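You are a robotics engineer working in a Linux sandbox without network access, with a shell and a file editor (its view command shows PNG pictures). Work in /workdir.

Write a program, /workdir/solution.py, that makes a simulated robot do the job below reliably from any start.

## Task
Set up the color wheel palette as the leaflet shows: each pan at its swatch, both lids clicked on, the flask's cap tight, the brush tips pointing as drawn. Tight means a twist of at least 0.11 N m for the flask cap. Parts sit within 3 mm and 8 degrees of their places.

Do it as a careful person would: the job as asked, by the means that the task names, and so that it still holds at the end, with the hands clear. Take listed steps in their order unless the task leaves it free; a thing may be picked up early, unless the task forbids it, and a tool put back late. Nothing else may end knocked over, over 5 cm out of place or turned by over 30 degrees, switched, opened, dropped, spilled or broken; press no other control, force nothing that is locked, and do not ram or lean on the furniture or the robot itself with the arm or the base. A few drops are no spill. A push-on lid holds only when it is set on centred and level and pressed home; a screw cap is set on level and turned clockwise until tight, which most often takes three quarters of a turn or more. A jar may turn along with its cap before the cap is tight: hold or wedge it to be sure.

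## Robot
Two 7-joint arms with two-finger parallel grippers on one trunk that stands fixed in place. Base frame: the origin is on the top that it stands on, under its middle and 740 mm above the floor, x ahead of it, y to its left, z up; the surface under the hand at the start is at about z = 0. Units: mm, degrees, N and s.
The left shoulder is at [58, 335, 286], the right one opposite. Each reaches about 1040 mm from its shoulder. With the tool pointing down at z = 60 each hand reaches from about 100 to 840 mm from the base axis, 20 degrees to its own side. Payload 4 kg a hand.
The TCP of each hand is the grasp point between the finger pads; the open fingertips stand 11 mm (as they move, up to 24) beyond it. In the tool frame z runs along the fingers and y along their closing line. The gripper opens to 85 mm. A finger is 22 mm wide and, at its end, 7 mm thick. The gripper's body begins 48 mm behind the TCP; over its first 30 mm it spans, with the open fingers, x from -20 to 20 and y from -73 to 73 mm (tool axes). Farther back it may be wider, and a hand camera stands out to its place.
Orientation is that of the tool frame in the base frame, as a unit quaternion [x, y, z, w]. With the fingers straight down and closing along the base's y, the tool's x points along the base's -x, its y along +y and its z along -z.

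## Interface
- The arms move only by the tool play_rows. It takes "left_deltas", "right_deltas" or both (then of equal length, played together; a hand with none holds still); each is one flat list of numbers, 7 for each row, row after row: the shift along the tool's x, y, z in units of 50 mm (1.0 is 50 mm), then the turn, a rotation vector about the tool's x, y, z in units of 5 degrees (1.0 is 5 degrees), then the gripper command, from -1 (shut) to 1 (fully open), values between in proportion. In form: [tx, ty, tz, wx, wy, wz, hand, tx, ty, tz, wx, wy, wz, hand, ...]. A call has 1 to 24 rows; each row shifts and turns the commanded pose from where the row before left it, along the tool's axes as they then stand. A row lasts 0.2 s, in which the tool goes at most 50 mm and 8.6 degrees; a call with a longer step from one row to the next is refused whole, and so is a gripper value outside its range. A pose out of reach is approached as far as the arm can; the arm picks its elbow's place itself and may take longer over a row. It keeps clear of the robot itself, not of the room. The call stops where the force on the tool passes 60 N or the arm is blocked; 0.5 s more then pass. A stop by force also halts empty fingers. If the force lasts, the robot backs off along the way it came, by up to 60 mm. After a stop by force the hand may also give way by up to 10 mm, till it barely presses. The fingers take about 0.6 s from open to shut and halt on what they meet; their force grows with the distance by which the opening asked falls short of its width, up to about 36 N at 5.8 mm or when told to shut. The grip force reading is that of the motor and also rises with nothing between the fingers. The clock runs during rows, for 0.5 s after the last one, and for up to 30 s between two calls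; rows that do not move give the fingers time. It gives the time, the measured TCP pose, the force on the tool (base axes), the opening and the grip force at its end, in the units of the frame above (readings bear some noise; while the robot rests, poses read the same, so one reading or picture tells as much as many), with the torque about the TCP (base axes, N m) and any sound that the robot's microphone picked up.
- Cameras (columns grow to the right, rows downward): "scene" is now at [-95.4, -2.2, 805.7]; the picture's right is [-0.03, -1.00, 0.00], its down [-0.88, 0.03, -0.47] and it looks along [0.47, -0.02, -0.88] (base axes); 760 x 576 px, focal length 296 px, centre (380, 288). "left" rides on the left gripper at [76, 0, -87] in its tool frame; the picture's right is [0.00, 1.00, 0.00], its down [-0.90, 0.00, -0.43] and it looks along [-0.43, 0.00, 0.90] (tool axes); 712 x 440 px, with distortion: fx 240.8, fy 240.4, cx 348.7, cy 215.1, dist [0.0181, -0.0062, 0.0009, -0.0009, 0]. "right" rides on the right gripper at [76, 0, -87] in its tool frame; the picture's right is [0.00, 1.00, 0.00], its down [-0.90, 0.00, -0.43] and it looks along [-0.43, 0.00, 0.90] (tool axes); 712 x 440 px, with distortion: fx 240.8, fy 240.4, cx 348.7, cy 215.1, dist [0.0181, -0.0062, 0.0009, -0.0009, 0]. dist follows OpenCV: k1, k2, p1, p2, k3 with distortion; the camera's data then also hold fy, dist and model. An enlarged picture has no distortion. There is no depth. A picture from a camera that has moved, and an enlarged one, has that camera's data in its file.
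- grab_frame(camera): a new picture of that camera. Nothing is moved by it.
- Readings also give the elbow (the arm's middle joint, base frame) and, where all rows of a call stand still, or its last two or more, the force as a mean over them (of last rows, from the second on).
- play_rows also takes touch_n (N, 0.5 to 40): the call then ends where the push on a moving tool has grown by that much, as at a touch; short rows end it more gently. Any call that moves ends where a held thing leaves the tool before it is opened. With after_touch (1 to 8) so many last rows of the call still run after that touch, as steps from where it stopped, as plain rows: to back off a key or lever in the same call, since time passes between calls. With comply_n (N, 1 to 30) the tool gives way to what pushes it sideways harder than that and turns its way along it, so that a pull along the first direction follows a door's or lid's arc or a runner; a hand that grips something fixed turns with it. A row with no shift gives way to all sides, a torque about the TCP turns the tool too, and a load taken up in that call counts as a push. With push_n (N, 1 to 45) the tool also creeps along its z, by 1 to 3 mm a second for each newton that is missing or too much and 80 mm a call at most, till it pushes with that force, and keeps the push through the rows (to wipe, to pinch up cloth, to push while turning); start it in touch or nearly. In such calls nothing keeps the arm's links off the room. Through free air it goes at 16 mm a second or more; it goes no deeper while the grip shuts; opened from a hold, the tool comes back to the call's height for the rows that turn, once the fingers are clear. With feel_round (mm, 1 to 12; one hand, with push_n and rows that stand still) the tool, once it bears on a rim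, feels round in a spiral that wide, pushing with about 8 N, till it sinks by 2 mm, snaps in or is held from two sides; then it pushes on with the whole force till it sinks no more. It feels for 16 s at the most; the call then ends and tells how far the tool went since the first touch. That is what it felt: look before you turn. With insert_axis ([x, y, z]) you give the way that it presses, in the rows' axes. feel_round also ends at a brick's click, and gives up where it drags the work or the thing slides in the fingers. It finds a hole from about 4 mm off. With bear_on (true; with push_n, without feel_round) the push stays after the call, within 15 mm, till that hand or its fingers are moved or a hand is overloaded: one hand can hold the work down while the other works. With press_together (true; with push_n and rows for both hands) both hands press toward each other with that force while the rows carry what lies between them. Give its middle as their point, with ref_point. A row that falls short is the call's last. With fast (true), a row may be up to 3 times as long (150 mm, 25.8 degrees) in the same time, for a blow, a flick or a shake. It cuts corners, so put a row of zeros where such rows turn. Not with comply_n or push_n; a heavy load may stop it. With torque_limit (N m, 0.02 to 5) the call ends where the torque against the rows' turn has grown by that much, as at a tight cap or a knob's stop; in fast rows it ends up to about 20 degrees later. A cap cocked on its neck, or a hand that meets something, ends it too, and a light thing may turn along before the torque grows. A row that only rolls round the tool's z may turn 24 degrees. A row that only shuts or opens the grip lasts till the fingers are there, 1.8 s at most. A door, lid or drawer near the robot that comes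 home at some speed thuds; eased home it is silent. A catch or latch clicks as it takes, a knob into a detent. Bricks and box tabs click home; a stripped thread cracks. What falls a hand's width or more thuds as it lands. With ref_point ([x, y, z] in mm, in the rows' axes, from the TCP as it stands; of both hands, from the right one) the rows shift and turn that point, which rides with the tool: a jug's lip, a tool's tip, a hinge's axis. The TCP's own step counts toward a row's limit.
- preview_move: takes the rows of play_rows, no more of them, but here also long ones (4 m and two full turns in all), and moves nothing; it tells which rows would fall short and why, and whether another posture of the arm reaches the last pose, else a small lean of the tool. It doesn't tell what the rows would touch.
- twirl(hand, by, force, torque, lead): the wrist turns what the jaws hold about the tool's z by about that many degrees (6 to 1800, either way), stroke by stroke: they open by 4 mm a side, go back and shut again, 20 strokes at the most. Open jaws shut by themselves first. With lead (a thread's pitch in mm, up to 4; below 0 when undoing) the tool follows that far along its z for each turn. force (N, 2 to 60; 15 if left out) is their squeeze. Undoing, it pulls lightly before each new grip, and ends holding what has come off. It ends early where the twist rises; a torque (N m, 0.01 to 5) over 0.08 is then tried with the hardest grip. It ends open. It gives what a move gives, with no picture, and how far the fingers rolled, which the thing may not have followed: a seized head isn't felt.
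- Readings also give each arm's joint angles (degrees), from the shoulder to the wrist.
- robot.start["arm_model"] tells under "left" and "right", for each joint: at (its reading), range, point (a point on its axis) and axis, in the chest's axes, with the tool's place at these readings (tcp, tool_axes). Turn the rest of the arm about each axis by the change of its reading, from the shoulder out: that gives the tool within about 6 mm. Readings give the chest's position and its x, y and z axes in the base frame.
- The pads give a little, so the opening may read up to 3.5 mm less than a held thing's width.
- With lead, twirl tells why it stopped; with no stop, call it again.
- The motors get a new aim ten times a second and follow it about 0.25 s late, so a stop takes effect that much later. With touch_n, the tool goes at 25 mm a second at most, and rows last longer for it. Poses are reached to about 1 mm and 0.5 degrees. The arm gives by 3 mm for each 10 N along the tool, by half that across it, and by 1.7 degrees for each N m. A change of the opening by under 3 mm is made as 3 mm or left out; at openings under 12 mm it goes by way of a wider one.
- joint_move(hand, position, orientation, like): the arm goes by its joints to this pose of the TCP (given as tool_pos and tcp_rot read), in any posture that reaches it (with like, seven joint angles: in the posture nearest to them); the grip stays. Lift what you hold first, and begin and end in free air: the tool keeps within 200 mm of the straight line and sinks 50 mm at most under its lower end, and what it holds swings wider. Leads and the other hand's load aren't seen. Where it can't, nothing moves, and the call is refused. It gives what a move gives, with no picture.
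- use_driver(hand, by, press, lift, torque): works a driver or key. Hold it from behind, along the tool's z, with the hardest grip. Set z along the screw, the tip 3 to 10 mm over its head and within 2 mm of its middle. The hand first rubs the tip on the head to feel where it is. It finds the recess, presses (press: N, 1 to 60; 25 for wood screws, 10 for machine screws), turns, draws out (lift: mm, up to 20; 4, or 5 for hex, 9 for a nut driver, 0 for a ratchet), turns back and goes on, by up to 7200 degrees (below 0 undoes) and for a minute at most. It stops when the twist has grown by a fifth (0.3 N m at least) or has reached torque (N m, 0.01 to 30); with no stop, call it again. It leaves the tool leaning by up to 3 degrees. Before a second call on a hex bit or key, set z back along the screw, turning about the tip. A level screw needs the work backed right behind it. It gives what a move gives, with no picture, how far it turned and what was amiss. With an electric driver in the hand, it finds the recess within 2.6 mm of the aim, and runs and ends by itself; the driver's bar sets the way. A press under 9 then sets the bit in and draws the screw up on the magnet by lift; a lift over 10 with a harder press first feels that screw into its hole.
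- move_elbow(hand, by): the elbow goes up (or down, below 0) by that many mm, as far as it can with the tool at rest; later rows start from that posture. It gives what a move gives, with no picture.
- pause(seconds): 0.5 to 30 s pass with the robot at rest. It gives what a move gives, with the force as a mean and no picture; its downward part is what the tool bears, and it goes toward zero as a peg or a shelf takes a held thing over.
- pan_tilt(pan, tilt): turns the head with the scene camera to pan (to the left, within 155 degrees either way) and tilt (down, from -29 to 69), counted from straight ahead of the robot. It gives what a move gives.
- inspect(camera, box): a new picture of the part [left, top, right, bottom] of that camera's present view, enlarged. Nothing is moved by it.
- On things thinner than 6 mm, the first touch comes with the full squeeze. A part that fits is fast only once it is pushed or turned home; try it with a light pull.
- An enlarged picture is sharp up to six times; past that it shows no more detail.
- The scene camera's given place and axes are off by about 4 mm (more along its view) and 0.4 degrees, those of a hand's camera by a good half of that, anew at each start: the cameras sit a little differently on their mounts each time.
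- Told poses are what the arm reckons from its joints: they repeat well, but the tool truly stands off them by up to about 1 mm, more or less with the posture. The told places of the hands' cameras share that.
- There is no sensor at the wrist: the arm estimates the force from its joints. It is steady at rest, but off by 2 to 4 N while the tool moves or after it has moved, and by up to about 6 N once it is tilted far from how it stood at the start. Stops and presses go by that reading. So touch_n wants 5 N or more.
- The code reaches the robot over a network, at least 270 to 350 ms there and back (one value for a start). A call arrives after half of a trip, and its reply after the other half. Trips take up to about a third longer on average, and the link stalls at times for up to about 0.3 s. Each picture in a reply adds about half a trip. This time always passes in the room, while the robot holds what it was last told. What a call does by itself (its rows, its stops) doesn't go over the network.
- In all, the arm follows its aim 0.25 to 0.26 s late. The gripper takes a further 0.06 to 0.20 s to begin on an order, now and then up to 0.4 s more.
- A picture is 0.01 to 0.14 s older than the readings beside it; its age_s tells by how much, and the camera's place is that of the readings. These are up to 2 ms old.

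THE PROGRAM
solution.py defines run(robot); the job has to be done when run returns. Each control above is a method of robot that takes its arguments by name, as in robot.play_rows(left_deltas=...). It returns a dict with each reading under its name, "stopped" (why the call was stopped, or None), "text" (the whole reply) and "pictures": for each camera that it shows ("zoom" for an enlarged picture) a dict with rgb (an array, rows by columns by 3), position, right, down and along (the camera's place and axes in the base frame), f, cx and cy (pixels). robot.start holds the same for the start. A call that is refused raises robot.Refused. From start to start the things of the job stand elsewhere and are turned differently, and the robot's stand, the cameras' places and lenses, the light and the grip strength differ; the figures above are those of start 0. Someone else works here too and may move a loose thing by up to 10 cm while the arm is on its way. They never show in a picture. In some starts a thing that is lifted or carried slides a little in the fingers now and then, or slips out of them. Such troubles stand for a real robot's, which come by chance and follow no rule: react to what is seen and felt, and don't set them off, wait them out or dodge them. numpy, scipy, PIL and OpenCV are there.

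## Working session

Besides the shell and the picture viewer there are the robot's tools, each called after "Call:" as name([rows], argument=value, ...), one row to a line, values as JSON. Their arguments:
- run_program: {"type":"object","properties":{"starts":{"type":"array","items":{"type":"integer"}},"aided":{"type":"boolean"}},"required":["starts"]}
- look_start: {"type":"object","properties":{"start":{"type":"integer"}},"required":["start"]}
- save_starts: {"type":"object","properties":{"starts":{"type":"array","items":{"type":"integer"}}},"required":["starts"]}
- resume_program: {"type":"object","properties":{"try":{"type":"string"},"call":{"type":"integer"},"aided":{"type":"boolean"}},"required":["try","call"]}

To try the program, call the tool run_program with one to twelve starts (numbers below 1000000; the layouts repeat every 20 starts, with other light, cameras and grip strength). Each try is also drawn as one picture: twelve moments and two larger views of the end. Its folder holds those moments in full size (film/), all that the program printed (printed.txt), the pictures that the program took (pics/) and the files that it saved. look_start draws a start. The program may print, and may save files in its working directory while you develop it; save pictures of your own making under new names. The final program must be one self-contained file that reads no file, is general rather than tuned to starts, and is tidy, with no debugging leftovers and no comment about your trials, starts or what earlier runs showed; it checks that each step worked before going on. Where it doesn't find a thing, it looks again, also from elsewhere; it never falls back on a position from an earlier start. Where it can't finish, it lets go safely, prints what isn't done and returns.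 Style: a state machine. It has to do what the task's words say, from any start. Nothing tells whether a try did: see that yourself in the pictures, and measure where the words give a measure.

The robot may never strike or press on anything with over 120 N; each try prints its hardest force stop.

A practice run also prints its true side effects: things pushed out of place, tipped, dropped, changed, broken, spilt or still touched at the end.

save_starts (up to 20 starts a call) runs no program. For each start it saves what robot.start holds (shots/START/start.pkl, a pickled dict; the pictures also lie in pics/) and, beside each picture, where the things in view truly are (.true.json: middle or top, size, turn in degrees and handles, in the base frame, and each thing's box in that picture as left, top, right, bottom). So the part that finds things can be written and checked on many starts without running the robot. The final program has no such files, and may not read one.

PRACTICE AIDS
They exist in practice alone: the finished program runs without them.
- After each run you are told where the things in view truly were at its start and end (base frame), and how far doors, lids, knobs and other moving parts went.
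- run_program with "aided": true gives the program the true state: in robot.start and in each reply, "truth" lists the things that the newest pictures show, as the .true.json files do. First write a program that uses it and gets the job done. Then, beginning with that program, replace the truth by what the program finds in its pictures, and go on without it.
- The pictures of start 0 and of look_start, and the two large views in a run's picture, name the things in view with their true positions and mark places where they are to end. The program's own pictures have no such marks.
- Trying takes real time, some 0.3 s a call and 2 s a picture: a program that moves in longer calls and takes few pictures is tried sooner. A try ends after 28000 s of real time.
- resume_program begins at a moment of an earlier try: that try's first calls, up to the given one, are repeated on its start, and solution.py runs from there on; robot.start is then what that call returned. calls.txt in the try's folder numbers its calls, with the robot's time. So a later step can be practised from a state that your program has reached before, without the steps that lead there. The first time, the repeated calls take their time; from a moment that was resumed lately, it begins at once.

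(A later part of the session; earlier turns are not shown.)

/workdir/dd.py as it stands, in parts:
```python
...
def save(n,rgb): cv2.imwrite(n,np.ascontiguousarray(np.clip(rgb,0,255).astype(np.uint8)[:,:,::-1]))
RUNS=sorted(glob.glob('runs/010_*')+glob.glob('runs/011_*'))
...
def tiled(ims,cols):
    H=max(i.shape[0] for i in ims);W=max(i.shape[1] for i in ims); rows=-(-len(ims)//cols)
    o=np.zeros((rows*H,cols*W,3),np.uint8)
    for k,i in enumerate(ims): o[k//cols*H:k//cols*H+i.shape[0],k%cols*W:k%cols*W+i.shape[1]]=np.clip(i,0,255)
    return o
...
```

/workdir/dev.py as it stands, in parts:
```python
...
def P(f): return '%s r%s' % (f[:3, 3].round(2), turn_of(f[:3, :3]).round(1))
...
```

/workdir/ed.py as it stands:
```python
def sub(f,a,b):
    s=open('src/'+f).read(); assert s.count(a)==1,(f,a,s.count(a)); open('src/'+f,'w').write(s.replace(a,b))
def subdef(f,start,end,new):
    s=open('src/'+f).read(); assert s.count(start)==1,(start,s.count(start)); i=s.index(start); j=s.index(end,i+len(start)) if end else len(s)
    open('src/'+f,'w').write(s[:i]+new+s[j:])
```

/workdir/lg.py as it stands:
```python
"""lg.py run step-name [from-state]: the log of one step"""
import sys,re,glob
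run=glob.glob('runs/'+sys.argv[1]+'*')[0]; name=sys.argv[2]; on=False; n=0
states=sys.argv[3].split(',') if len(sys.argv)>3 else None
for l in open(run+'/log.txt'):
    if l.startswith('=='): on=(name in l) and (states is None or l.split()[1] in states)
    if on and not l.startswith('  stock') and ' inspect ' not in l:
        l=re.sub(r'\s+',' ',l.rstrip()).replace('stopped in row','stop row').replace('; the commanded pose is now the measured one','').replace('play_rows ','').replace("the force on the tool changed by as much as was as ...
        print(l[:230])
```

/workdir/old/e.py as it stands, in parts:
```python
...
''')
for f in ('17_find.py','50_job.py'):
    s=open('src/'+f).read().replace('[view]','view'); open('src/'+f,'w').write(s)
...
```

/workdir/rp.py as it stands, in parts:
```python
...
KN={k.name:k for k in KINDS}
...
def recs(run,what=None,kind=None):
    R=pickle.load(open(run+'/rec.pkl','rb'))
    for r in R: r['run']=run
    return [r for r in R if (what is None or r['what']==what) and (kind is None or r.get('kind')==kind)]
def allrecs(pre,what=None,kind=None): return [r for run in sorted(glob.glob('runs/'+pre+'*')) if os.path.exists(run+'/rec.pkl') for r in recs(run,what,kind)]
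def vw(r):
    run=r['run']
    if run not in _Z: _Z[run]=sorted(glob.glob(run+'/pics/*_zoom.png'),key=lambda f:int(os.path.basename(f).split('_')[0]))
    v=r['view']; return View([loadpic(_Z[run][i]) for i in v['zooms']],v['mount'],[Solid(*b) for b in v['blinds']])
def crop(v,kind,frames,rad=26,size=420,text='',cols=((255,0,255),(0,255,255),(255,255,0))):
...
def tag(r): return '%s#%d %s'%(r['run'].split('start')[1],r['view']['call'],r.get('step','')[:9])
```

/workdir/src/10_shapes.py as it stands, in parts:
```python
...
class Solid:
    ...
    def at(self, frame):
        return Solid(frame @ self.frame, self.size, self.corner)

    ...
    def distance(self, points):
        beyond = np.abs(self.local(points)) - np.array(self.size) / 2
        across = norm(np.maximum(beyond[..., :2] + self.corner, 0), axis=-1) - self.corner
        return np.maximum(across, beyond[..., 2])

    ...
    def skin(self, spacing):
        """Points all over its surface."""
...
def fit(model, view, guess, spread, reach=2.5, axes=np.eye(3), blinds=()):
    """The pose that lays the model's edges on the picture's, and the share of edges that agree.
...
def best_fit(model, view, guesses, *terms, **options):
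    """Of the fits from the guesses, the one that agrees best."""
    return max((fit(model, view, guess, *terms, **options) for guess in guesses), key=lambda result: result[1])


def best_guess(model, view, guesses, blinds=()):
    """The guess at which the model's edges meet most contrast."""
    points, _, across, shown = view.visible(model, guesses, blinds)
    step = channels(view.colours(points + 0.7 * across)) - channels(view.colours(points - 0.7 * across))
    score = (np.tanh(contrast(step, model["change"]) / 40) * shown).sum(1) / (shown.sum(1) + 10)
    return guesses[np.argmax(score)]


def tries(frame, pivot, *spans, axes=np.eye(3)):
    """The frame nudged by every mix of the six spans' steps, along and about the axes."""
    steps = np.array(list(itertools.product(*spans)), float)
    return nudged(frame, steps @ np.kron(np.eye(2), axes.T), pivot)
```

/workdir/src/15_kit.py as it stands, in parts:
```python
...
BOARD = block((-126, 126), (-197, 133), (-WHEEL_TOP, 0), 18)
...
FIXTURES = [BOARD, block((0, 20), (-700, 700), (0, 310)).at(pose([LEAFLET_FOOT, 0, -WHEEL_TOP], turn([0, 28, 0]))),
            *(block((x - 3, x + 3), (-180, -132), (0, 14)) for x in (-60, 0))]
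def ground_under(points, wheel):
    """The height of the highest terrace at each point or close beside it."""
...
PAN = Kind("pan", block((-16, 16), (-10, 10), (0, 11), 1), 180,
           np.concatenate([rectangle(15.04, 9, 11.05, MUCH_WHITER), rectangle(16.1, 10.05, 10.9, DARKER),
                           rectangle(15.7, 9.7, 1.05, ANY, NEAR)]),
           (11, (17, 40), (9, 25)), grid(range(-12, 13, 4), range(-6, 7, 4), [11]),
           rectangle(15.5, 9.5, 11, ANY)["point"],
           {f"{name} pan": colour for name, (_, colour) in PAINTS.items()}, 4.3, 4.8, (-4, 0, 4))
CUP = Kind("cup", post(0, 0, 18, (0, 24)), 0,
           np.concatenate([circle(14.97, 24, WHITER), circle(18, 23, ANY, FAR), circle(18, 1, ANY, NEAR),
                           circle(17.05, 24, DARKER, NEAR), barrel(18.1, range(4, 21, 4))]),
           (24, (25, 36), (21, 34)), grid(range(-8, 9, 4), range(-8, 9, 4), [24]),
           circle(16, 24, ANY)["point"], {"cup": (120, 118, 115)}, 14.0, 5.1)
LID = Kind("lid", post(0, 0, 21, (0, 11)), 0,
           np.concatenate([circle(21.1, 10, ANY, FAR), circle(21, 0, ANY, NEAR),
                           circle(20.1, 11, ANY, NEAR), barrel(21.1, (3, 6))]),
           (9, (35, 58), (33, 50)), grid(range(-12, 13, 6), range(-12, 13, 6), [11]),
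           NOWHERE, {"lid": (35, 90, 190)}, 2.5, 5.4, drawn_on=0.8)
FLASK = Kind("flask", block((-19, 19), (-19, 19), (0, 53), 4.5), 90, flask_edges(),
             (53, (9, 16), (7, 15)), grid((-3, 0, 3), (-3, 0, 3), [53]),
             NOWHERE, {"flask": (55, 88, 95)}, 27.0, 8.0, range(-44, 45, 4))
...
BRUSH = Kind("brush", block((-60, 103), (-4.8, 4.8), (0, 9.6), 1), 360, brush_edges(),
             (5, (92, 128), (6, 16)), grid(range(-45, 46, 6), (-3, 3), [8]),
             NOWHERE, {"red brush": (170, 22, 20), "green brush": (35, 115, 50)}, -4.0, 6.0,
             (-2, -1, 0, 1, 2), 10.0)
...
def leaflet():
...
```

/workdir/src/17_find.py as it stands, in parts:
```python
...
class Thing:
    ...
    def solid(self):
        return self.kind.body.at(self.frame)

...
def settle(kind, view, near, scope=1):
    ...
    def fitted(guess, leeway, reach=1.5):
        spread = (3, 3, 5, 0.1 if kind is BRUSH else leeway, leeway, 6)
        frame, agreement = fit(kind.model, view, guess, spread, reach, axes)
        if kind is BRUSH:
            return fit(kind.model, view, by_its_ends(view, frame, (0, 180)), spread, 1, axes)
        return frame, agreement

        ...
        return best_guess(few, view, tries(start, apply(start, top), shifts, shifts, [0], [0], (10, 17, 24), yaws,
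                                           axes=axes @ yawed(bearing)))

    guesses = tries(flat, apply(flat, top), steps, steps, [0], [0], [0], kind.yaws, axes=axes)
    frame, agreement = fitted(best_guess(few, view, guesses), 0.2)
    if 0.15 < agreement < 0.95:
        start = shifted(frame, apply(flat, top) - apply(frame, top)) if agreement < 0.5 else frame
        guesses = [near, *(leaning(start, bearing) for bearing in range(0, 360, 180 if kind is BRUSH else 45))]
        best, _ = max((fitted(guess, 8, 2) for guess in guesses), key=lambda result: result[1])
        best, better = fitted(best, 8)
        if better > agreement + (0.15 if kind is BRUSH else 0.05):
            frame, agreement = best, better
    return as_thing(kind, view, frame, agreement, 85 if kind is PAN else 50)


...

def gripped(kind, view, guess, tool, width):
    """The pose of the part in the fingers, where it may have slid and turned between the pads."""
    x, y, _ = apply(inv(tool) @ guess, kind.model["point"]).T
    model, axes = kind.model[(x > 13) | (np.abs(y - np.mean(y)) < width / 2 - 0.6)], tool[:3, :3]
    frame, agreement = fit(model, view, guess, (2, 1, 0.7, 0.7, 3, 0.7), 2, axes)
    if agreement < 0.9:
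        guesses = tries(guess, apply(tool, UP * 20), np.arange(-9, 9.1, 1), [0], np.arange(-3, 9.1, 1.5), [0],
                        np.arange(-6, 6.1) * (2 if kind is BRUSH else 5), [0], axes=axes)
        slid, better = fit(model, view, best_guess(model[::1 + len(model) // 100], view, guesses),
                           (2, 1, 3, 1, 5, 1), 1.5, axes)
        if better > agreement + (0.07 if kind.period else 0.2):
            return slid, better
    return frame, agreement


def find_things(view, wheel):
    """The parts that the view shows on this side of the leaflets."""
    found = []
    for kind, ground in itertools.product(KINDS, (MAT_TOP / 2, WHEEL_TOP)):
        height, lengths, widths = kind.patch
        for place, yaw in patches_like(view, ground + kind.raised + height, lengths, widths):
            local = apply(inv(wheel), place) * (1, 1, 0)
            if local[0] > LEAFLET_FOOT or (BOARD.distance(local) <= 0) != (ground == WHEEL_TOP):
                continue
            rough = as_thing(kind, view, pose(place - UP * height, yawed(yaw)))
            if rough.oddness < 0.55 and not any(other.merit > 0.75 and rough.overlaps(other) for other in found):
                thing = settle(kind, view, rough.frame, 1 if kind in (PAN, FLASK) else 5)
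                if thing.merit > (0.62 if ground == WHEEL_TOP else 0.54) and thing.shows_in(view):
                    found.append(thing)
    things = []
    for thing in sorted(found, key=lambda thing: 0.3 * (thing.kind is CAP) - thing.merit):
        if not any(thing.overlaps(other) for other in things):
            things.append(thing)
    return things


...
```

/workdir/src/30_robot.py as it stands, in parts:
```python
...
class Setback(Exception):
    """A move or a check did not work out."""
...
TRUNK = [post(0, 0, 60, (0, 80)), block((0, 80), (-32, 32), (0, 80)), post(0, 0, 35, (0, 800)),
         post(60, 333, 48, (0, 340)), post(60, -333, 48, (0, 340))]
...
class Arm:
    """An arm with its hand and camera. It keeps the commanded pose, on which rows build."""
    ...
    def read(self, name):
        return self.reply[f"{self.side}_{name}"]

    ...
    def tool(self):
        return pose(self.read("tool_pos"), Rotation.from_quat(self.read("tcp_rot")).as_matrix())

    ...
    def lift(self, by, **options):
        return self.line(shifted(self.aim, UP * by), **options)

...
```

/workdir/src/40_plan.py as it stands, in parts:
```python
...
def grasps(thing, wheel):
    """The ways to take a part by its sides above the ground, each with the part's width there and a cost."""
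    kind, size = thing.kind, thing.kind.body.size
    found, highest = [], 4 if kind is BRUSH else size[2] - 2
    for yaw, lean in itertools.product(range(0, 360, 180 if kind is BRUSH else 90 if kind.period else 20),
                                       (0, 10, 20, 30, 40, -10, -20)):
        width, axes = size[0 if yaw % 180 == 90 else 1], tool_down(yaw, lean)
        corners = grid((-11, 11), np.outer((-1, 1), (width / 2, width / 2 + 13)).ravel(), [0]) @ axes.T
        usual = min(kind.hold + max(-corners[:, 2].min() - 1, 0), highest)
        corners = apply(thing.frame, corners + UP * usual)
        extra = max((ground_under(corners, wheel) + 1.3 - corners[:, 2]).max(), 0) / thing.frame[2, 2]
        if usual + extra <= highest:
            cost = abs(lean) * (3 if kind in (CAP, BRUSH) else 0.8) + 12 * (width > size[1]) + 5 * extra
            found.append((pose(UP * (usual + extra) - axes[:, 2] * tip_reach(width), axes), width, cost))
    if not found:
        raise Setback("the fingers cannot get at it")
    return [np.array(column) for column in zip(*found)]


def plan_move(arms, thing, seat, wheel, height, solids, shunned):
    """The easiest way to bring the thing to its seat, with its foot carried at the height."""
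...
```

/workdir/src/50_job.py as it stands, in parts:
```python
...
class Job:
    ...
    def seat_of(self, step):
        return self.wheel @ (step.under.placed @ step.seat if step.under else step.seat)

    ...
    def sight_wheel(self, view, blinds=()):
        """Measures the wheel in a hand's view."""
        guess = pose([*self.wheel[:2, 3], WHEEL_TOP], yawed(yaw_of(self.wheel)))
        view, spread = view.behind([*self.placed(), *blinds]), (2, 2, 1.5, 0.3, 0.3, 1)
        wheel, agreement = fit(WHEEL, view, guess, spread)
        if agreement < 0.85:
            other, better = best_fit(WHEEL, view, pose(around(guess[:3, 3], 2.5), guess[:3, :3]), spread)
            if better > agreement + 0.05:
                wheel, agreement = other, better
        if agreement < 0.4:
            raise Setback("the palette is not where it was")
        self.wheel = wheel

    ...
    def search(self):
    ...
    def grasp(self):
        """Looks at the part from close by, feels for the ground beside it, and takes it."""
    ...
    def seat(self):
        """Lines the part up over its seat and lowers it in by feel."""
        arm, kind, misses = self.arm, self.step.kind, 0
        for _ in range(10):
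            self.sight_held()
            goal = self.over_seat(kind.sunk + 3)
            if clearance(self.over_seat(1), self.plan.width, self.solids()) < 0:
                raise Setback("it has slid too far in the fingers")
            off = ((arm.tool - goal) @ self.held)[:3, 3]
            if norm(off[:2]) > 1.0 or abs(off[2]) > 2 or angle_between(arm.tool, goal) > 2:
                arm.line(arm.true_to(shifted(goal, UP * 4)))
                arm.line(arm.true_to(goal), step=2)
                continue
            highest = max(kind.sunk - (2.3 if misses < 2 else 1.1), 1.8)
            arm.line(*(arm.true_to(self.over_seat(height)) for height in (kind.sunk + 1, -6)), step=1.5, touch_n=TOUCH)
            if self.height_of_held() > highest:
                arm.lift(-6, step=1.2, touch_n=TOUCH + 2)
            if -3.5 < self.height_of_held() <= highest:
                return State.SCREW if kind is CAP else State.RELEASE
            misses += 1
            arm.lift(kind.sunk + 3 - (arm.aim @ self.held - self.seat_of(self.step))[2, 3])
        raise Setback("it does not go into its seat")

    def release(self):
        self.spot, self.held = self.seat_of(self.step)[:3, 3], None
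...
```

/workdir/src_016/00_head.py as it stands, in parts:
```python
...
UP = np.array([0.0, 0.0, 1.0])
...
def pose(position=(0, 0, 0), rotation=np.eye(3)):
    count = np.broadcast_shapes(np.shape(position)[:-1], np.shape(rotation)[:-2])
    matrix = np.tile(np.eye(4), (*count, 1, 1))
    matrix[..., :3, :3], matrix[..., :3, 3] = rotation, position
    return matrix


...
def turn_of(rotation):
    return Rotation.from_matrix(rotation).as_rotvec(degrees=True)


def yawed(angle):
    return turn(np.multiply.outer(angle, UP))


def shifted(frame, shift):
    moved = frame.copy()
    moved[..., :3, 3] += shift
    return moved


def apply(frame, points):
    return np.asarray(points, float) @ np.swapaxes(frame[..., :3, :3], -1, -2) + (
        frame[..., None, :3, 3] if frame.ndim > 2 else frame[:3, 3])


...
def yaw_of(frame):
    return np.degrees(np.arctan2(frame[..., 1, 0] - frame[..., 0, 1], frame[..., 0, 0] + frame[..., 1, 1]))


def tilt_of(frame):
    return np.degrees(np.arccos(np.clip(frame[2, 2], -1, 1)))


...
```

```bash
cd /workdir && python - <<'E'
from ed import *
subdef('17_find.py','def gripped(','def find_things(','''def gripped(kind, view, guess, tool, width):
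    """The pose of the part in the fingers, where it may have slid and turned between the pads."""
    x, y, _ = apply(inv(tool) @ guess, kind.model["point"]).T
    model, axes = kind.model[(x > 13) | (np.abs(y - np.mean(y)) < width / 2 - 0.6)], tool[:3, :3]
    frame, agreement = fit(model, view, guess, (2, 1, 0.7, 0.7, 3, 0.7), 2, axes)
    if agreement < 0.9:
        start = shifted(guess, axes[:, 1] * (axes[:, 1] @ (frame - guess)[:3, 3]))
        few, pitches = model[::1 + len(model) // 100], np.arange(-4, 5) * (2 if kind is BRUSH else 5)
        guesses = [best_guess(few, view, tries(start, apply(tool, UP * 20), xs, [0], zs, [0], pitches, [0], axes=axes))
                   for xs in np.arange(-9.5, 10).reshape(4, -1) for zs in np.linspace(-6, 7, 12).reshape(4, -1)]
        slid, better = best_fit(model, view, guesses, (2, 1, 3, 1, 5, 1), 1.5, axes)
        if better > agreement + (0.09 if kind.period else 0.2):
            return slid, better
    return frame, agreement


''')
sub('17_find.py','''        best, _ = max((fitted(guess, 8, 2) for guess in guesses), key=lambda result: result[1])''','''        best, _ = max((fitted(guess, 8, 2) for guess in guesses), key=lambda result: result[1])''')
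E
cat > b5.py <<'E'
from rp import *
from multiprocessing import Pool
W=dict(pan=20,cup=36,lid=42,flask=38,cap=28,brush=9.6)
def one(r):
    k=KN[r['kind']]; v=vw(r); tool=r['tool']; T=r['out'][0]; w=W[k.name]
    if k is PAN and abs((inv(tool)@T)[1,0])>0.5: w=32
    f,a=gripped(k,v,r['guess'],tool,w)
    if norm((f-T)[:3,3])>0.8: print(tag(r),'old %.2f'%r['out'][1],(inv(tool)@(T-r['guess']))[:3,3].round(1),'new %.2f'%a,(inv(tool)@(f-r['guess']))[:3,3].round(1),turn_of((inv(tool)@f@inv(r['guess'])@tool)[:3,:3]).round(1),flush=True)
    return a
if __name__=='__main__':
    R=[r for p in ('016','017') for r in allrecs(p,'held') if r['out'][1]<0.9 or norm((r['out'][0]-r['guess'])[:3,3])>2]
    with Pool(2) as p: O=p.map(one,R,10)
    for k in W: print(k,np.sort([a for a,r in zip(O,R) if r['kind']==k])[:12].round(2))
E
OMP_NUM_THREADS=1 python b5.py
```

```text
3#241 umber pan old 0.66 [0.3 0.4 0. ] new 0.89 [ 0.8  0.4 -1. ] [ 0.4 -7.9 -0.6]
3#244 umber pan old 0.74 [-0.7 -0.3 -0.1] new 0.99 [ 1.  -0.4  0.5] [ 0.2 -0.1 -0.3]
6#494 green bru old 0.94 [-2.7 -1.   7. ] new 0.86 [-0.3 -1.  -0.3] [ 0.  -1.3 -0. ]
7#588 flask's c old 0.93 [-0.3  0.  -2.8] new 0.86 [-0.3 -0.1 -0.3] [-0.1 -0.4  0. ]
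8#400 gray pan old 0.70 [-3.2 -1.4  2.4] new 0.98 [-0.9 -1.7 -0.3] [ 0.1 -0.8 -0.1]
16#94 lemon pan old 1.00 [-1.  -0.3 -2.9] new 1.00 [-0.4 -0.3 -3.6] [-0.1  0.3  0.5]
16#322 umber pan old 0.67 [-11.6  -0.1   7.2] new 0.89 [-3.9 -1.1 -4.3] [-0.2  0.1  0. ]
17#484 green bru old 0.84 [-4.7 -0.1  3.6] new 0.95 [-1.1 -0.3 -3. ] [0.  2.4 0.1]
17#490 green bru old 0.83 [ 0.5 -0.  -0.1] new 0.95 [ 4.  -0.2 -6.2] [0.  4.1 0. ]
17#496 green bru old 0.90 [ 2.2 -0.  -3.2] new 0.93 [ 2.8 -0.1 -4.3] [ 0.   2.4 -0.2]
pan [0.51 0.53 0.53 0.53 0.54 0.54 0.54 0.55 0.55 0.72 0.75 0.77]
cup [0.42 0.73 0.76 0.79 0.79 0.8  0.8  0.8  0.8  0.82 0.82 0.82]
lid [0.83 0.87 0.89]
flask [0.82 0.84 0.85 0.88]
cap [0.82 0.84 0.86 0.86 0.9 ]
brush [0.83 0.84 0.86 0.86 0.87 0.88 0.93 0.95 0.95]
```

```bash
cd /workdir && python - <<'E'
from ed import *
sub('50_job.py','''        if agreement < 0.4:
            raise Setback("it does not show in the fingers")''','''        if agreement < 0.55:
            raise Setback("it does not show in the fingers")''')
sub('50_job.py','''            misses += 1
            arm.lift(kind.sunk + 3 - (arm.aim @ self.held - self.seat_of(self.step))[2, 3])
''','''            misses += 1
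            arm.lift(kind.sunk + 3 - (arm.aim @ self.held - self.seat_of(self.step))[2, 3])
            if misses == 4:
                break
''')
E
python lg.py 017_start10 "umber pan" | grep -v "^ #" | head -30;  python lg.py 017_start10 "rose pan" | grep -v "^ #" | head -24; grep "stock" runs/017_start10/log.txt | grep -o "umbe\[[^]]*\][0-9.]*" | uniq; grep "stock" runs/017_start10/log.txt | grep -o "rose\[[^]]*\][0-9.]*" | uniq
```

```text
== APPROACH umber pan (real 214 cpu 24)
!! SETBACK APPROACH no hand can bring it to its place
== RECOVER umber pan (real 214 cpu 24)
== SEARCH umber pan (real 215 cpu 24)
 find_wheel None
== CHOOSE umber pan (real 222 cpu 25)
== APPROACH umber pan (real 222 cpu 25)
!! SETBACK APPROACH no hand can bring it to its place
== RECOVER umber pan (real 222 cpu 25)
== SEARCH umber pan (real 222 cpu 25)
 find_wheel None
== CHOOSE umber pan (real 225 cpu 25)
== APPROACH umber pan (real 225 cpu 25)
 plan left thing [168.48 285.65 6.05] yaw 117.1 tilt 0.0 agr 0.91 odd 0.02 vs umber whol [ 0.5 -0.3 1.6] lean 30 w 20/34 spin -27 h 50 q [ 3. 40. -70. 120. 30. 80. 150.]
 plan left thing [168.48 285.65 6.05] yaw 117.1 tilt 0.0 agr 1.00 odd 0.00 vs umber whol [ 0.5 -0.3 1.6] lean 30 w 20/34 spin -27 h 50 q [ 3. 40. -70. 120. 30. 80. 150.]
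== GRASP umber pan (real 228 cpu 26)
 near [167.64 285.99 3.77] yaw 119.6 tilt 0.0 agr 0.90 odd 0.02 moved [-0.8 0.3 -2.3] 2.6 vs umber whol [-0.4 -0. -0.7]
== CARRY umber pan (real 231 cpu 26)
== SEAT umber pan (real 234 cpu 26)
 held [-4.02 0.29 32.42] dr [ 0.2 -0.1 -0.2] d [-0.14 0.29 0.4 ] agr 0.90
 wheel [289.52 -27.02 22.84] yaw 0.0 tilt 0.1 agr 0.98
 off seat [-0.65 -0.37 26.86] r[-0.1 -0.1 0.3]
 held [-4.18 0.25 32.39] dr [ 0. -0.5 0. ] d [-0.15 -0.05 -0.03] agr 0.92
 wheel [289.69 -26.96 22.95] yaw 0.0 tilt 0.1 agr 0.92
 off seat [ 0.59 -1.31 8.33] r[-0.3 0.7 -0. ]
 held [-4.48 0.18 32.49] dr [ 0.1 -0.5 -0. ] d [-0.3 -0.07 0.1 ] agr 1.00
 wheel [289.61 -27.06 22.96] yaw 0.0 tilt 0.1 agr 0.97
 off seat [-0.36 0.06 7.89] r[-0.2 0.7 -0.1]
 down [-0.65 0.02 0.93] r[-0.3 0.1 -0.1]
 down [-0.65 0.02 0.93] r[-0.3 0.1 -0.1]
== APPROACH rose pan (real 166 cpu 19)
!! SETBACK APPROACH the fingers cannot get at it
== RECOVER rose pan (real 166 cpu 19)
== SEARCH rose pan (real 167 cpu 19)
 find_wheel None
== CHOOSE rose pan (real 172 cpu 21)
== APPROACH rose pan (real 172 cpu 21)
 plan left thing [325.97 123.29 4.02] yaw 9.9 tilt 0.0 agr 1.00 odd 0.04 vs rose whole [-1. 0.3 -2.5] lean 20 w 32/40 spin 50 h 50 q [ -47. 54. -102. 134. 58. 53. -7.]
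 plan left thing [325.97 123.29 4.02] yaw 9.9 tilt 0.0 agr 1.00 odd 0.06 vs rose whole [-1. 0.3 -2.5] lean 20 w 32/40 spin 50 h 50 q [ -47. 54. -102. 134. 58. 53. -7.]
== GRASP rose pan (real 177 cpu 22)
 near [326.83 122.47 5.43] yaw 9.8 tilt 0.0 agr 1.00 odd 0.06 moved [ 0.9 -0.8 1.4] 0.2 vs rose whole [-0.2 -0.5 -1.1]
== CARRY rose pan (real 180 cpu 22)
== SEAT rose pan (real 183 cpu 22)
 held [-2.75 0.67 29.27] dr [-0. -0.6 0.1] d [-0.47 0.67 0.23] agr 0.98
 wheel [289.82 -27. 22.42] yaw -0.1 tilt 0.1 agr 1.00
 off seat [-0.55 0.55 25.72] r[ 0.8 -0.1 0.1]
 held [-2.92 0.52 29.34] dr [ 0. 0.1 -0.1] d [-0.17 -0.16 0.06] agr 0.96
 wheel [289.94 -27.32 22.4 ] yaw -0.1 tilt 0.0 agr 0.99
 off seat [ 0.05 -0.37 7.15] r[-0.1 -0.3 0.1]
 down [-0.07 0.83 1.95] r[-0.1 -0.3 0.1]
 down [-0.07 0.83 1.95] r[-0.1 -0.3 0.1]
== RELEASE rose pan (real 187 cpu 23)
== VERIFY rose pan (real 187 cpu 23)
 wheel [289.71 -27.09 22.3 ] yaw -0.1 tilt 0.1 agr 0.99
umbe[174 283  9]0.9
umbe[167 285 10]0.9
umbe[167 285  9]0.9
umbe[168 286 12]0.9
umbe[168 286 12]1.0
rose[335 121  9]1.0
rose[327 122 11]1.0
rose[326 122 11]0.9
rose[326 122 11]1.0
rose[326 123 10]1.0
```

```bash
cd /workdir && cat p3.py; cat p2.py | head -40
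```

```text
from rp import *
import time, multiprocessing as mp
class R: pass
rb=R(); rb.start=pickle.load(open('shots/0/start.pkl','rb')); arms=[Arm(rb,s) for s in ('left','right')]
def one(a):
    kn,x,y,seed=a; rng=np.random.default_rng(seed)
    W=pose([rng.choice([290,340]),rng.choice([-77,23,123]),23])
    S=leaflet(); c=[s for s in S if s.kind.name==kn]; st=c[rng.integers(len(c))]; k=st.kind
    seat=lambda s: W@(s.under.seat@s.seat if s.under else s.seat)
    placed=[s.kind.body.at(seat(s)) for s in S[:S.index(st)]]
    th=Thing(k,pose([x,y,3+k.raised],yawed(rng.uniform(0,360))),1,{},0.2)
    fixed=TRUNK+[s.at(W) for s in FIXTURES]
    if min(s.distance(th.solid.skin(10)).min() for s in fixed)<8: return ' '
    try: p=plan_move(arms,th,seat(st),3,max(50,seat(st)[2,3]+20,75*(k is not PAN)),fixed+placed,[])
    except Setback: return '#'
    lean=abs(np.degrees(np.arcsin(p.grasp[2,0])))
    return '.' if lean<1 else '%d'%round(lean/10)
if __name__=='__main__':
  with mp.Pool() as P:
    for kn in sys.argv[1:]:
        ys=range(600,-1,-25) if kn=='pan' else range(0,-601,-25); xs=range(475,0,-25)
        o=P.map(one,[(kn,x,y,x*1000+abs(y)) for x in xs for y in ys])
        print(kn,ys)
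        for i,x in enumerate(xs): print('%3d '%x+' '.join(o[i*len(ys):(i+1)*len(ys)]))
from rp import *
import time
class R: pass
rb=R(); rb.start=pickle.load(open('shots/0/start.pkl','rb')); arms=[Arm(rb,s) for s in ('left','right')]
t0=time.time()
for a in arms: print(a.side,a.vantages[1].shape,time.time()-t0)
best=np.maximum(*[a.vantages[1].max(0) for a in arms]).reshape(19,43)
for row in best[::-1]: print(''.join('%d'%min(9,10*x) for x in row[::-1]))
w=np.exp(-norm(GROUND-[300,0,0],axis=1)/500); used=[]; cur=arms[0]; tot=np.zeros(len(w))
for k in range(14):
    g={(a,i):x*(1.3 if a is cur else 1) for a in arms for i,x in enumerate(a.vantages[1]@w) if (a,i) not in used}
    cur,i=max(g,key=g.get); used.append((cur,i)); sh=cur.vantages[1][i]; w=w*(1-.8*sh); tot=np.maximum(tot,sh)
    T=cur.chain.forward(cur.vantages[0][i][None])[0][0]
    print(cur.side,T[:3,3].round(),round(float(yaw_of(T@pose(rotation=tool_down(0).T)))),round(180-tilt_of(T)),cur.vantages[0][i].round(),(tot>.5).mean().round(2))
for row in tot.reshape(19,43)[::-1]: print(''.join('%d'%min(9,10*x) for x in row[::-1]))
```

```bash
cd /workdir && sed -i 's/plan_move(arms,th,seat(st),3,max/plan_move(arms,th,seat(st),W,max/; s/th=Thing(k,pose(\[x,y,3+k.raised\]/th=Thing(k,pose([x,y,float(ground_under(np.array([x,y,0.]),W))+(18 if k is BRUSH else 0)]/; s/xs=range(475,0,-25)/xs=range(450,0,-25)/' p3.py && time OMP_NUM_THREADS=1 python p3.py pan; cat > b6.py <<'E'
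from rp import *
class R: pass
rb=R(); rb.start=pickle.load(open('shots/10/start.pkl','rb')); arms=[Arm(rb,s) for s in ('left','right')]
last=None
for r in recs('runs/017_start10','stock'):
    for k,f in r['things']:
        if k=='pan' and norm(f[:2,3]-[168,286])<15 and (last is None or norm(f-last)>1e-6):
            last=f; print(r['view']['call'],f[:3,3],yaw_of(f).round(),tilt_of(f).round(1),f[:3,2])
E
python b6.py
```

```text
pan range(600, -1, -25)
450 .   . . . . 1     .         . .       .          
425 . . . . . . 1 . . . . 1 .   . . . .     .        
400 . . . . . . . . . . . . . . . .   .   .          
375 1 1 . 1 1 . 1 . . . . . . . . .     .   .        
350 . . . . . . . . . . . . . .     .   .            
325 . . 1 1 . . . . . . . . . . .   . .              
300 . 2 . 1 . . 1 . 1 . . 1 .   1         .          
275 . . 1 1 . . 1 1 1 1 2 2 1 1 2 1 .   . .          
250 . . 1 1 . 1 2 1 1 2 2 2 2 2 2   2 1   . .        
225 . . 1 1 1 1 1 2 2 2 2 2 2   3 1                  
200 1 1 2 1 2 2 3 3 2 3 3 3 2   # 2   1 1   .        
175 2 2 2 2 2 2 3 3 2 3 3 3 3 3       2       . . . .
150 2 2 2 2 3 2 3 3 3 3 4 3 4 #   # . .       .   .  
125 2 2 2 2 3 4 3 4 3 4     4 4 3 3 . . 2 . . . . . .
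100 2 2 4 3 4 3 3 3 #         4 # 3 . . . 1 1 . 3    
 75 4 3 3 4 4 4 4 #             # 3 . . . . . 1      
 50 2 2 3 4 # 4 # #             4 # . . . . . 1      
 25 # # # 4 4 # # # #         # # # . . . . 2        
10 [174.27 281.33   3.87] 119.0 16.6 [0.   0.29 0.96]
71 [166.87 283.65   4.68] 118.0 16.4 [0.   0.28 0.96]
151 [166.83 283.23   3.8 ] 118.0 16.3 [0.01 0.28 0.96]
241 [167.24 283.58   3.41] 118.0 16.4 [-0.    0.28  0.96]
246 [168.48 285.65   6.05] 117.0 0.0 [-0.  0.  1.]
real	0m9.477s
user	0m18.184s
sys	0m0.186s
```

```bash
cd /workdir && cat > b6.py <<'E'
from rp import *
ims=[]
for r in recs('runs/017_start10'):
    if r['what']=='stock' and r['view']['call'] in (71,151,241,246,249,248,247) or r['what']=='near' and r['step']=='umber pan':
        print(r['view']['call'],[ (t['centre'],t.get('yaw'),t.get('tilt')) for t in r['view']['truth'] if 'umber w' in t['name']])
        f=r['out'][0] if 'out' in r else [f for k,f in r['things'] if k=='pan' and norm(f[:2,3]-[168,286])<15][0]
        ims.append(crop(vw(r),PAN,[f],rad=30,size=330,text=tag(r)))
save('v/d5.png',tiled(ims,3))
E
python b6.py; python lg.py 017_start10 "umber pan" GRASP,CARRY
```

```text
71 [([168.0, 286.0, 10.0], 119.0, 16)]
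151 [([168.0, 286.0, 10.0], 119.0, 16)]
241 [([168.0, 286.0, 10.0], 119.0, 16)]
246 [([168.0, 286.0, 10.0], 119.0, 16)]
248 [([168.0, 286.0, 10.0], 119.0, 16)]
250 [([168.0, 286.0, 10.0], 119.0, 16)]
== GRASP umber pan (real 228 cpu 26)
 #249 l n6 p[178.3, 264.4, 55.8] F[-2.6, 2.2, 0.5] w33.5 t404
 near [167.64 285.99 3.77] yaw 119.6 tilt 0.0 agr 0.90 odd 0.02 moved [-0.8 0.3 -2.3] 2.6 vs umber whol [-0.4 -0. -0.7]
 #251 l n1 p[177.2, 271.3, 43.8] F[-0.8, 0.2, 0.3] w33.5 t406
 #252 l n5 {'touch_n': 7.0} p[173.0, 276.8, 30.9] F[-0.6, -0.6, 0.3] w33.5 t408 stop row 5 (left hand): TOUCH
 #253 l n1 p[173.8, 274.6, 33.2] F[0.1, 0.6, -0.6] w33.5 t409
 #254 l n1 p[173.7, 274.8, 33.4] F[-0.4, 0.7, -0.4] w20.5 t411
== CARRY umber pan (real 231 cpu 26)
 #255 l n4 p[173.3, 275.5, 79.3] F[-1.4, 1.0, -2.2] w20.5 t412
 #256 l n11 p[289.5, 47.4, 79.8] F[-1.2, 1.9, -1.2] w20.5 t415
```

View /workdir/v/d5.png

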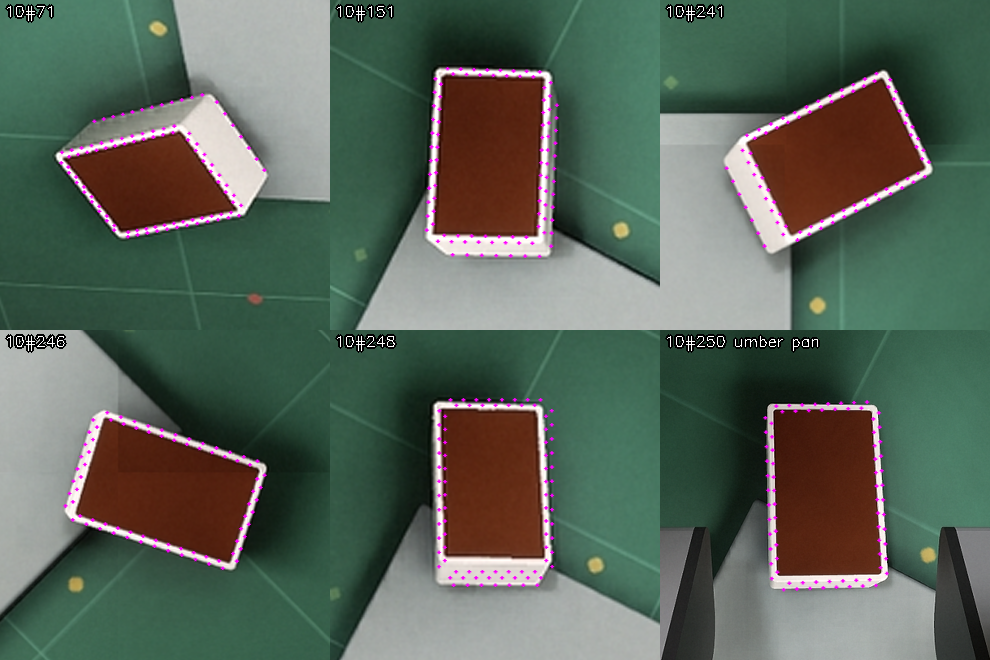

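```bash
cd /workdir && python - <<'E'
from ed import *
sub('40_plan.py','(0, 10, 20, 30, 40, -10, -20)','(0, 10, 20, 30, 40, 50, -10, -20, -30)')
E
cat > b6.py <<'E'
from rp import *
class R: pass
rb=R(); rb.start=pickle.load(open('shots/10/start.pkl','rb')); arms=[Arm(rb,s) for s in ('left','right')]
for r in recs('runs/017_start10','stock'):
    if r['view']['call'] not in (10,71,151,241): continue
    W=r['wheel']; S=leaflet(); st=S[10]
    T=[Thing(KN[k],f,1,{},.2) for k,f in r['things']]
    th=[t for t in T if t.kind is PAN and norm(t.frame[:2,3]-[168,286])<15][0]
    solids=TRUNK+[s.at(W) for s in FIXTURES]+[s.kind.body.at(W@s.seat) for s in S[:10]]+[t.solid for t in T if t is not th and norm(t.middle-th.middle)<100]
    try:
        p=plan_move(arms,th,W@st.seat,W,50,solids,[]); print(np.degrees(np.arcsin(p.grasp[2,0])),p.width,p.posture,p.grasp[:3,3])
    except Setback as e: print(e)
    print(np.degrees(np.arcsin(grasps(th,W)[0][:,2,0])).round())
E
python b6.py; OMP_NUM_THREADS=1 python p3.py pan cup
```

```text
49.999999999999986 20 [  2.33  47.96 -65.57 109.79  29.78  88.17 159.88] [-18.39   0.    24.43]
[ -0.  10.  20.  30. -10. -20. -30.  -0.  10.  20. -10.  -0.  10.  20.  30.  50. -10. -20. -30.  -0.  10. -10. -20.]
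49.999999999999986 20 [  2.7   47.76 -65.89 110.87  29.37  87.65 159.07] [-18.39   0.    24.43]
[ -0.  10.  20.  30.  40. -10. -20. -30.  -0.  10.  20.  30. -10.  -0.  10.  20.  30.  50. -10. -20. -30.  -0.  10. -10. -20. -30.]
no hand can bring it to its place
[ -0.  10.  20.  30. -10. -20. -30.  -0.  10.  20.  30. -10.  -0.  10.  20.  30. -10. -20. -30.  -0.  10. -10. -20. -30.]
no hand can bring it to its place
[ -0.  10.  20.  30. -10. -20. -30.  -0.  10.  20. -10.  -0.  10.  20.  30. -10. -20. -30.  -0.  10. -10. -20.]
pan range(600, -1, -25)
450 .   . . . . 1     .         . .       .          
425 . . . . . . 1 . . . . 1 .   . . . .     .        
400 . . . . . . . . . . . . . . . .   .   .          
375 1 1 . 1 1 . 1 . . . . . . . . .     .   .        
350 . . . . . . . . . . . . . .     .   .            
325 . . 1 1 . . . . . . . . . . .   . .              
300 . 2 . 1 . . 1 . 1 . . 1 .   1         .          
275 . . 1 1 . . 1 1 1 1 2 2 1 1 2 1 .   . .          
250 . . 1 1 . 1 2 1 1 2 2 2 2 2 2   2 1   . .        
225 . . 1 1 1 1 1 2 3 3 2 3 2   3 1                  
200 1 1 2 1 2 2 3 3 2 3 3 3 2   # 2   1 1   .        
175 2 2 2 2 2 2 3 3 2 3 3 3 3 3       2       . . . .
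150 3 2 2 2 3 2 3 3 3 3 3 3 4 #   # . .       .   .  
125 2 2 2 2 3 4 3 3 3 4     4 4 3 3 . . 2 . . . . . .
100 3 2 3 3 3 3 3 3 #         4 # 3 . . . 1 1 . 3    
 75 4 3 3 3 4 4 3 #             3 3 . . . . . 1      
 50 2 2 3 4 # 4 # #             4 # . . . . . 1      
 25 # # # 3 4 # # # #         # # # . . . . 2        
cup range(0, -601, -25)
450         .       .             .     . . . . .   .
425           . .     .   . . . . . . . . . . . . . .
400                 .   . . . . . . . . . . . . . . .
375               . . .   . . . . . . . . . . . . . .
350               . . . .   . . . . . . . . . . . . .
325         . .     . . . . . . . . . . . . . . . . .
300             .   . .   1 1 1 1 1 1 . . . . . . . .
275         .               1 1 1 1 1 1 1 . 1 . . . 1
250             .   1 1 1 1 2 2 2 2 1 1 1 1 1 1 1 1 .
225         .     1 1     2 2 2 2 2 2 2 1 1 1 1 1 1 1
200           1     2 2 2 2 3 3 3 2 2 2 2 1 1 1 1 1 1
175 . . . . .       2 2 3 3 3 3 3 3 3 2 2 2 2 2 2 1 2
150   .   .     1 2     3 3 3 4 4 3 3 3 2 2 2 2 2 1 2
125 . . . . 1 1 2 2 . 3 3 4       4 4 3 3 2 3 2 3 2 2
100     . . 1 1 2 2 . 3 4           4 4 3 3 3 2 3 3 3
 75       1 2 1 2 2 . 3 4             # 4 3 3 3 3 3 3
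 50       1 . 2 2 . . 3 4             # # 4 5 3 4 3 3
 25         1 . . . . 4 4           # # # 4 # 3 3 3 3
```

```bash
cd /workdir && cat > b7.py <<'E'
from rp import *
lay={}
for run in RUNS:
    n=int(run.split('start')[1])%20
    o=pickle.load(open(run+'/c1.pkl','rb')); T={}
    for k,v in o.items():
        for z in v:
            for t in (z['truth'] or []): T.setdefault((t['name'],round(t['centre'][0]/20),round(t['centre'][1]/20)),t)
    lay.setdefault(n,list(T.values()))
print(sorted({t['name'] for v in lay.values() for t in v}))
pickle.dump(lay,open('lay.pkl','wb'))
print([t for t in lay[0] if 'pan' not in t['name']])
E
python b7.py | cut -c1-3500
```

```text
['black whole pan', 'dipper cup', 'gray whole pan', 'green travel brush', 'lemon whole pan', 'ochre whole pan', 'orange whole pan', 'red travel brush', 'rose whole pan', 'sap green whole pan', 'scarlet whole pan', 'square water flask', 'turquoise whole pan', 'ultramarine whole pan', 'umber whole pan', 'violet whole pan']
[{'name': 'dipper cup', 'centre': [240.0, -220.0, 18.0], 'size': [36.0, 36.0, 24.0], 'yaw': -90.0, 'tilt': 0, 'foot_top_z': [6.0, 30.0]}, {'name': 'dipper cup', 'centre': [155.0, -306.0, 12.0], 'size': [36.0, 36.0, 24.0], 'yaw': 20.0, 'tilt': 0, 'foot_top_z': [0.0, 24.0]}, {'name': 'square water flask', 'centre': [383.0, -220.0, 33.0], 'size': [38.0, 38.0, 53.0], 'yaw': -87.0, 'tilt': 0, 'foot_top_z': [6.0, 59.0]}, {'name': 'red travel brush', 'centre': [445.0, -253.0, 23.0], 'size': [10.0, 10.0, 157.0], 'yaw': -160.0, 'tilt': 90, 'foot_top_z': [18.0, 28.0]}]
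```

```bash
cd /workdir && cat > b7.py <<'E'
from rp import *
import re
lay=pickle.load(open('lay.pkl','rb'))
W={}
for run in glob.glob('runs/01[2-7]_*'):
    if os.path.exists(run+'/log.txt'):
        m=re.search(r'mount .* wheel \[(.*?)\]',open(run+'/log.txt').read())
        if m: W[int(run.split('start')[1])%20]=np.array(m[1].split(),float)
G=[];NN=[];XY=[]
for n,T in sorted(lay.items()):
    if n not in W: print('no',n); continue
    w=pose(W[n]); S=[]
    for t in T:
        k=PAN if 'pan' in t['name'] else CUP if 'cup' in t['name'] else FLASK if 'flask' in t['name'] else None
        if k: S.append((k,k.body.at(pose([*t['centre'][:2],5],yawed(t['yaw']))),t))
    g=[(BOARD.at(w).distance(s.skin(3)).min().round(),k.name,t['yaw']) for k,s,t in S]
    nn=[min(s.distance(o.skin(3)).min() for _,o,_ in S if norm(o.frame-s.frame)>12).round() for k,s,t in S]
    print(n,W[n].round()[:2],len(S),'gap',sorted(g)[:2],'nn',sorted(nn)[:4:2],'tilted',[(t['name'][:5],t['tilt']) for t in T if 3<t['tilt']<80])
    XY+=[t['centre'][:2] for k,s,t in S]
XY=np.array(XY); print(XY.min(0),XY.max(0)); print(np.sort(norm(np.abs(XY)-[58,335],axis=1))[:10],np.sort(norm(XY,axis=1))[:10])
E
python b7.py | sed 's/np.float64//g'
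```

```text
0 [341.  24.] 15 gap [((14.0), 'pan', -116.0), ((27.0), 'flask', -87.0)] nn [(16.0), (16.0)] tilted []
1 [290. 122.] 15 gap [((26.0), 'flask', -87.0), ((28.0), 'pan', -6.0)] nn [(29.0), (29.0)] tilted [('viole', 15), ('umber', 19)]
2 [341.  72.] 15 gap [((26.0), 'flask', -87.0), ((28.0), 'pan', -6.0)] nn [(15.0), (27.0)] tilted [('umber', 16)]
3 [290.  74.] 15 gap [((25.0), 'pan', -32.0), ((27.0), 'flask', -87.0)] nn [(27.0), (27.0)] tilted [('viole', 15)]
4 [341.  22.] 15 gap [((26.0), 'flask', -87.0), ((27.0), 'cup', -90.0)] nn [(13.0), (14.0)] tilted [('umber', 27), ('dippe', 17)]
5 [340. -77.] 14 gap [((5.0), 'pan', 103.0), ((14.0), 'pan', 117.0)] nn [(16.0), (29.0)] tilted [('dippe', 18)]
6 [341.  71.] 15 gap [((12.0), 'pan', 174.0), ((25.0), 'flask', -87.0)] nn [(22.0), (24.0)] tilted [('ochre', 22)]
7 [339. 124.] 14 gap [((5.0), 'pan', 121.0), ((25.0), 'pan', 57.0)] nn [(19.0), (29.0)] tilted [('viole', 13)]
8 [340. -77.] 15 gap [((26.0), 'flask', -87.0), ((28.0), 'pan', -6.0)] nn [(13.0), (16.0)] tilted []
9 [339. 123.] 15 gap [((26.0), 'flask', -87.0), ((28.0), 'pan', -6.0)] nn [(29.0), (29.0)] tilted [('ochre', 21)]
10 [290. -28.] 15 gap [((5.0), 'pan', 10.0), ((9.0), 'flask', -174.0)] nn [(18.0), (29.0)] tilted [('umber', 16)]
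11 [340. 123.] 15 gap [((13.0), 'pan', 108.0), ((24.0), 'flask', 168.0)] nn [(19.0), (24.0)] tilted [('umber', 13)]
12 [339.  23.] 15 gap [((14.0), 'pan', 0.0), ((27.0), 'flask', -87.0)] nn [(16.0), (18.0)] tilted []
13 [340.  74.] 15 gap [((27.0), 'flask', -87.0), ((27.0), 'pan', -6.0)] nn [(22.0), (24.0)] tilted []
14 [340. 122.] 15 gap [((9.0), 'flask', -64.0), ((28.0), 'pan', -148.0)] nn [(16.0), (23.0)] tilted [('viole', 14)]
15 [339. 123.] 15 gap [((19.0), 'flask', -22.0), ((19.0), 'pan', -117.0)] nn [(14.0), (26.0)] tilted []
16 [341.  23.] 15 gap [((23.0), 'pan', 94.0), ((26.0), 'flask', -87.0)] nn [(25.0), (29.0)] tilted []
17 [340.  22.] 15 gap [((25.0), 'flask', -87.0), ((29.0), 'pan', -6.0)] nn [(17.0), (29.0)] tilted [('viole', 16)]
18 [341. 123.] 15 gap [((23.0), 'pan', 126.0), ((26.0), 'flask', -87.0)] nn [(23.0), (23.0)] tilted []
19 [340. 122.] 15 gap [((26.0), 'flask', -87.0), ((28.0), 'pan', -6.0)] nn [(15.0), (16.0)] tilted [('dippe', 15)]
[  59. -455.] [458. 525.]
[ 97.31  97.94 101.24 107.84 108.58 112.81 115.43 120.42 124.95 132.54] [154.03 181.07 185.63 191.73 193.13 197.85 215.63 227.19 227.3  227.85]
```

```bash
cd /workdir && cat > p4.py <<'E'
from rp import *
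import time, multiprocessing as mp
class R: pass
rb=R(); rb.start=pickle.load(open('shots/0/start.pkl','rb')); arms=[Arm(rb,s) for s in ('left','right')]
def one(a):
    kn,mode,seed=a; rng=np.random.default_rng(seed)
    W=pose([rng.choice([290,340]),rng.choice([-77,-27,23,73,123]),23])
    S=leaflet(); c=[s for s in S if s.kind.name==kn]; st=c[rng.integers(len(c))]; k=st.kind
    seat=lambda s: W@(s.under.seat@s.seat if s.under else s.seat)
    placed=[s.kind.body.at(seat(s)) for s in S[:S.index(st)]]
    fixed=TRUNK+[s.at(W) for s in FIXTURES]
    def put(k,p): return Thing(k,pose([*p,float(ground_under(np.array([*p,0.]),W))],yawed(rng.uniform(0,360))),1,{},0.2)
    while 1:
        th=put(k,rng.uniform([60,-520],[W[0,3]+130,520]))
        if norm(np.abs(th.frame[:2,3])-[58,335])<97 or norm(th.frame[:2,3])<150 or th.frame[2,3]>10: continue
        g=BOARD.at(W).distance(th.solid.skin(4)).min()
        if min(s.distance(th.solid.skin(10)).min() for s in fixed)<4: continue
        if mode=='board' and g<15 or mode=='free' and g>15: break
    others=[]
    while len(others)<2:
        o=put([PAN,PAN,PAN,PAN,PAN,PAN,CUP,LID,FLASK][rng.integers(9)],th.frame[:2,3]+rng.uniform(-80,80,2))
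        if min(s.distance(o.solid.skin(5)).min() for s in [th.solid,*others])>13 and o.frame[2,3]<10: others.append(o.solid)
    t=time.time()
    try: p=plan_move(arms,th,seat(st),W,max(50,seat(st)[2,3]+20,75*(k is not PAN or max(o.size[2] for o in others)>30)),fixed+placed+others,[])
    except Setback as e: 
        try: plan_move(arms,th,seat(st),W,75,fixed+placed,[]); why='neighbour'
        except Setback: why='alone'
        return (why,th.frame[:2,3].round(),(th.frame-W)[:2,3].round(),round(float(yaw_of(th.frame))),round(g),str(e)[:12]),time.time()-t
    return None,time.time()-t
if __name__=='__main__':
  with mp.Pool() as P:
    for kn in sys.argv[1:]:
      for mode in ('board','free'):
        o=P.map(one,[(kn,mode,s) for s in range(200 if kn=='pan' else 80)])
        F=[x for x,_ in o if x]; print(kn,mode,len(F),'of',len(o),'alone',sum(x[0]=='alone' for x in F),'t %.2f'%np.mean([t for _,t in o]))
        for x in [x for x in F if x[0]=='alone'][:6]: print('   ',*x)
E
OMP_NUM_THREADS=1 python p4.py pan flask cup lid cap
```

```text
pan board 29 of 200 alone 23 t 0.08
    alone [ 342. -295.] [   2. -218.] 25 5 the fingers 
    alone [383. 177.] [ 43. 154.] -26 5 the fingers 
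    alone [ 138. -229.] [-152. -152.] 71 12 no hand can 
    alone [201. 129.] [-89. 156.] -124 4 no hand can 
    alone [ 203. -291.] [-137. -214.] 48 12 no hand can 
    alone [ 225. -250.] [ -65. -223.] 64 7 no hand can 
pan free 7 of 200 alone 5 t 0.07
    alone [  76. -467.] [-264. -590.] 64 405 no hand can 
    alone [ 149. -372.] [-141. -295.] 118 85 no hand can 
    alone [ 243. -404.] [ -47. -377.] -39 162 no hand can 
    alone [ 80. 510.] [-210.  537.] -49 398 no hand can 
    alone [ 84. 498.] [-206.  575.] 44 436 no hand can 
flask board 0 of 80 alone 0 t 0.14
flask free 1 of 80 alone 1 t 0.10
    alone [  79. -469.] [-261. -592.] 0 400 no hand can 
cup board 0 of 80 alone 0 t 0.47
cup free 0 of 80 alone 0 t 0.42
lid board 1 of 80 alone 1 t 0.33
    alone [ 138. -229.] [-152. -152.] 71 5 no hand can 
lid free 1 of 80 alone 1 t 0.36
    alone [ 149. -372.] [-141. -295.] 118 82 no hand can 
cap board 1 of 80 alone 0 t 0.34
cap free 0 of 80 alone 0 t 0.53
```

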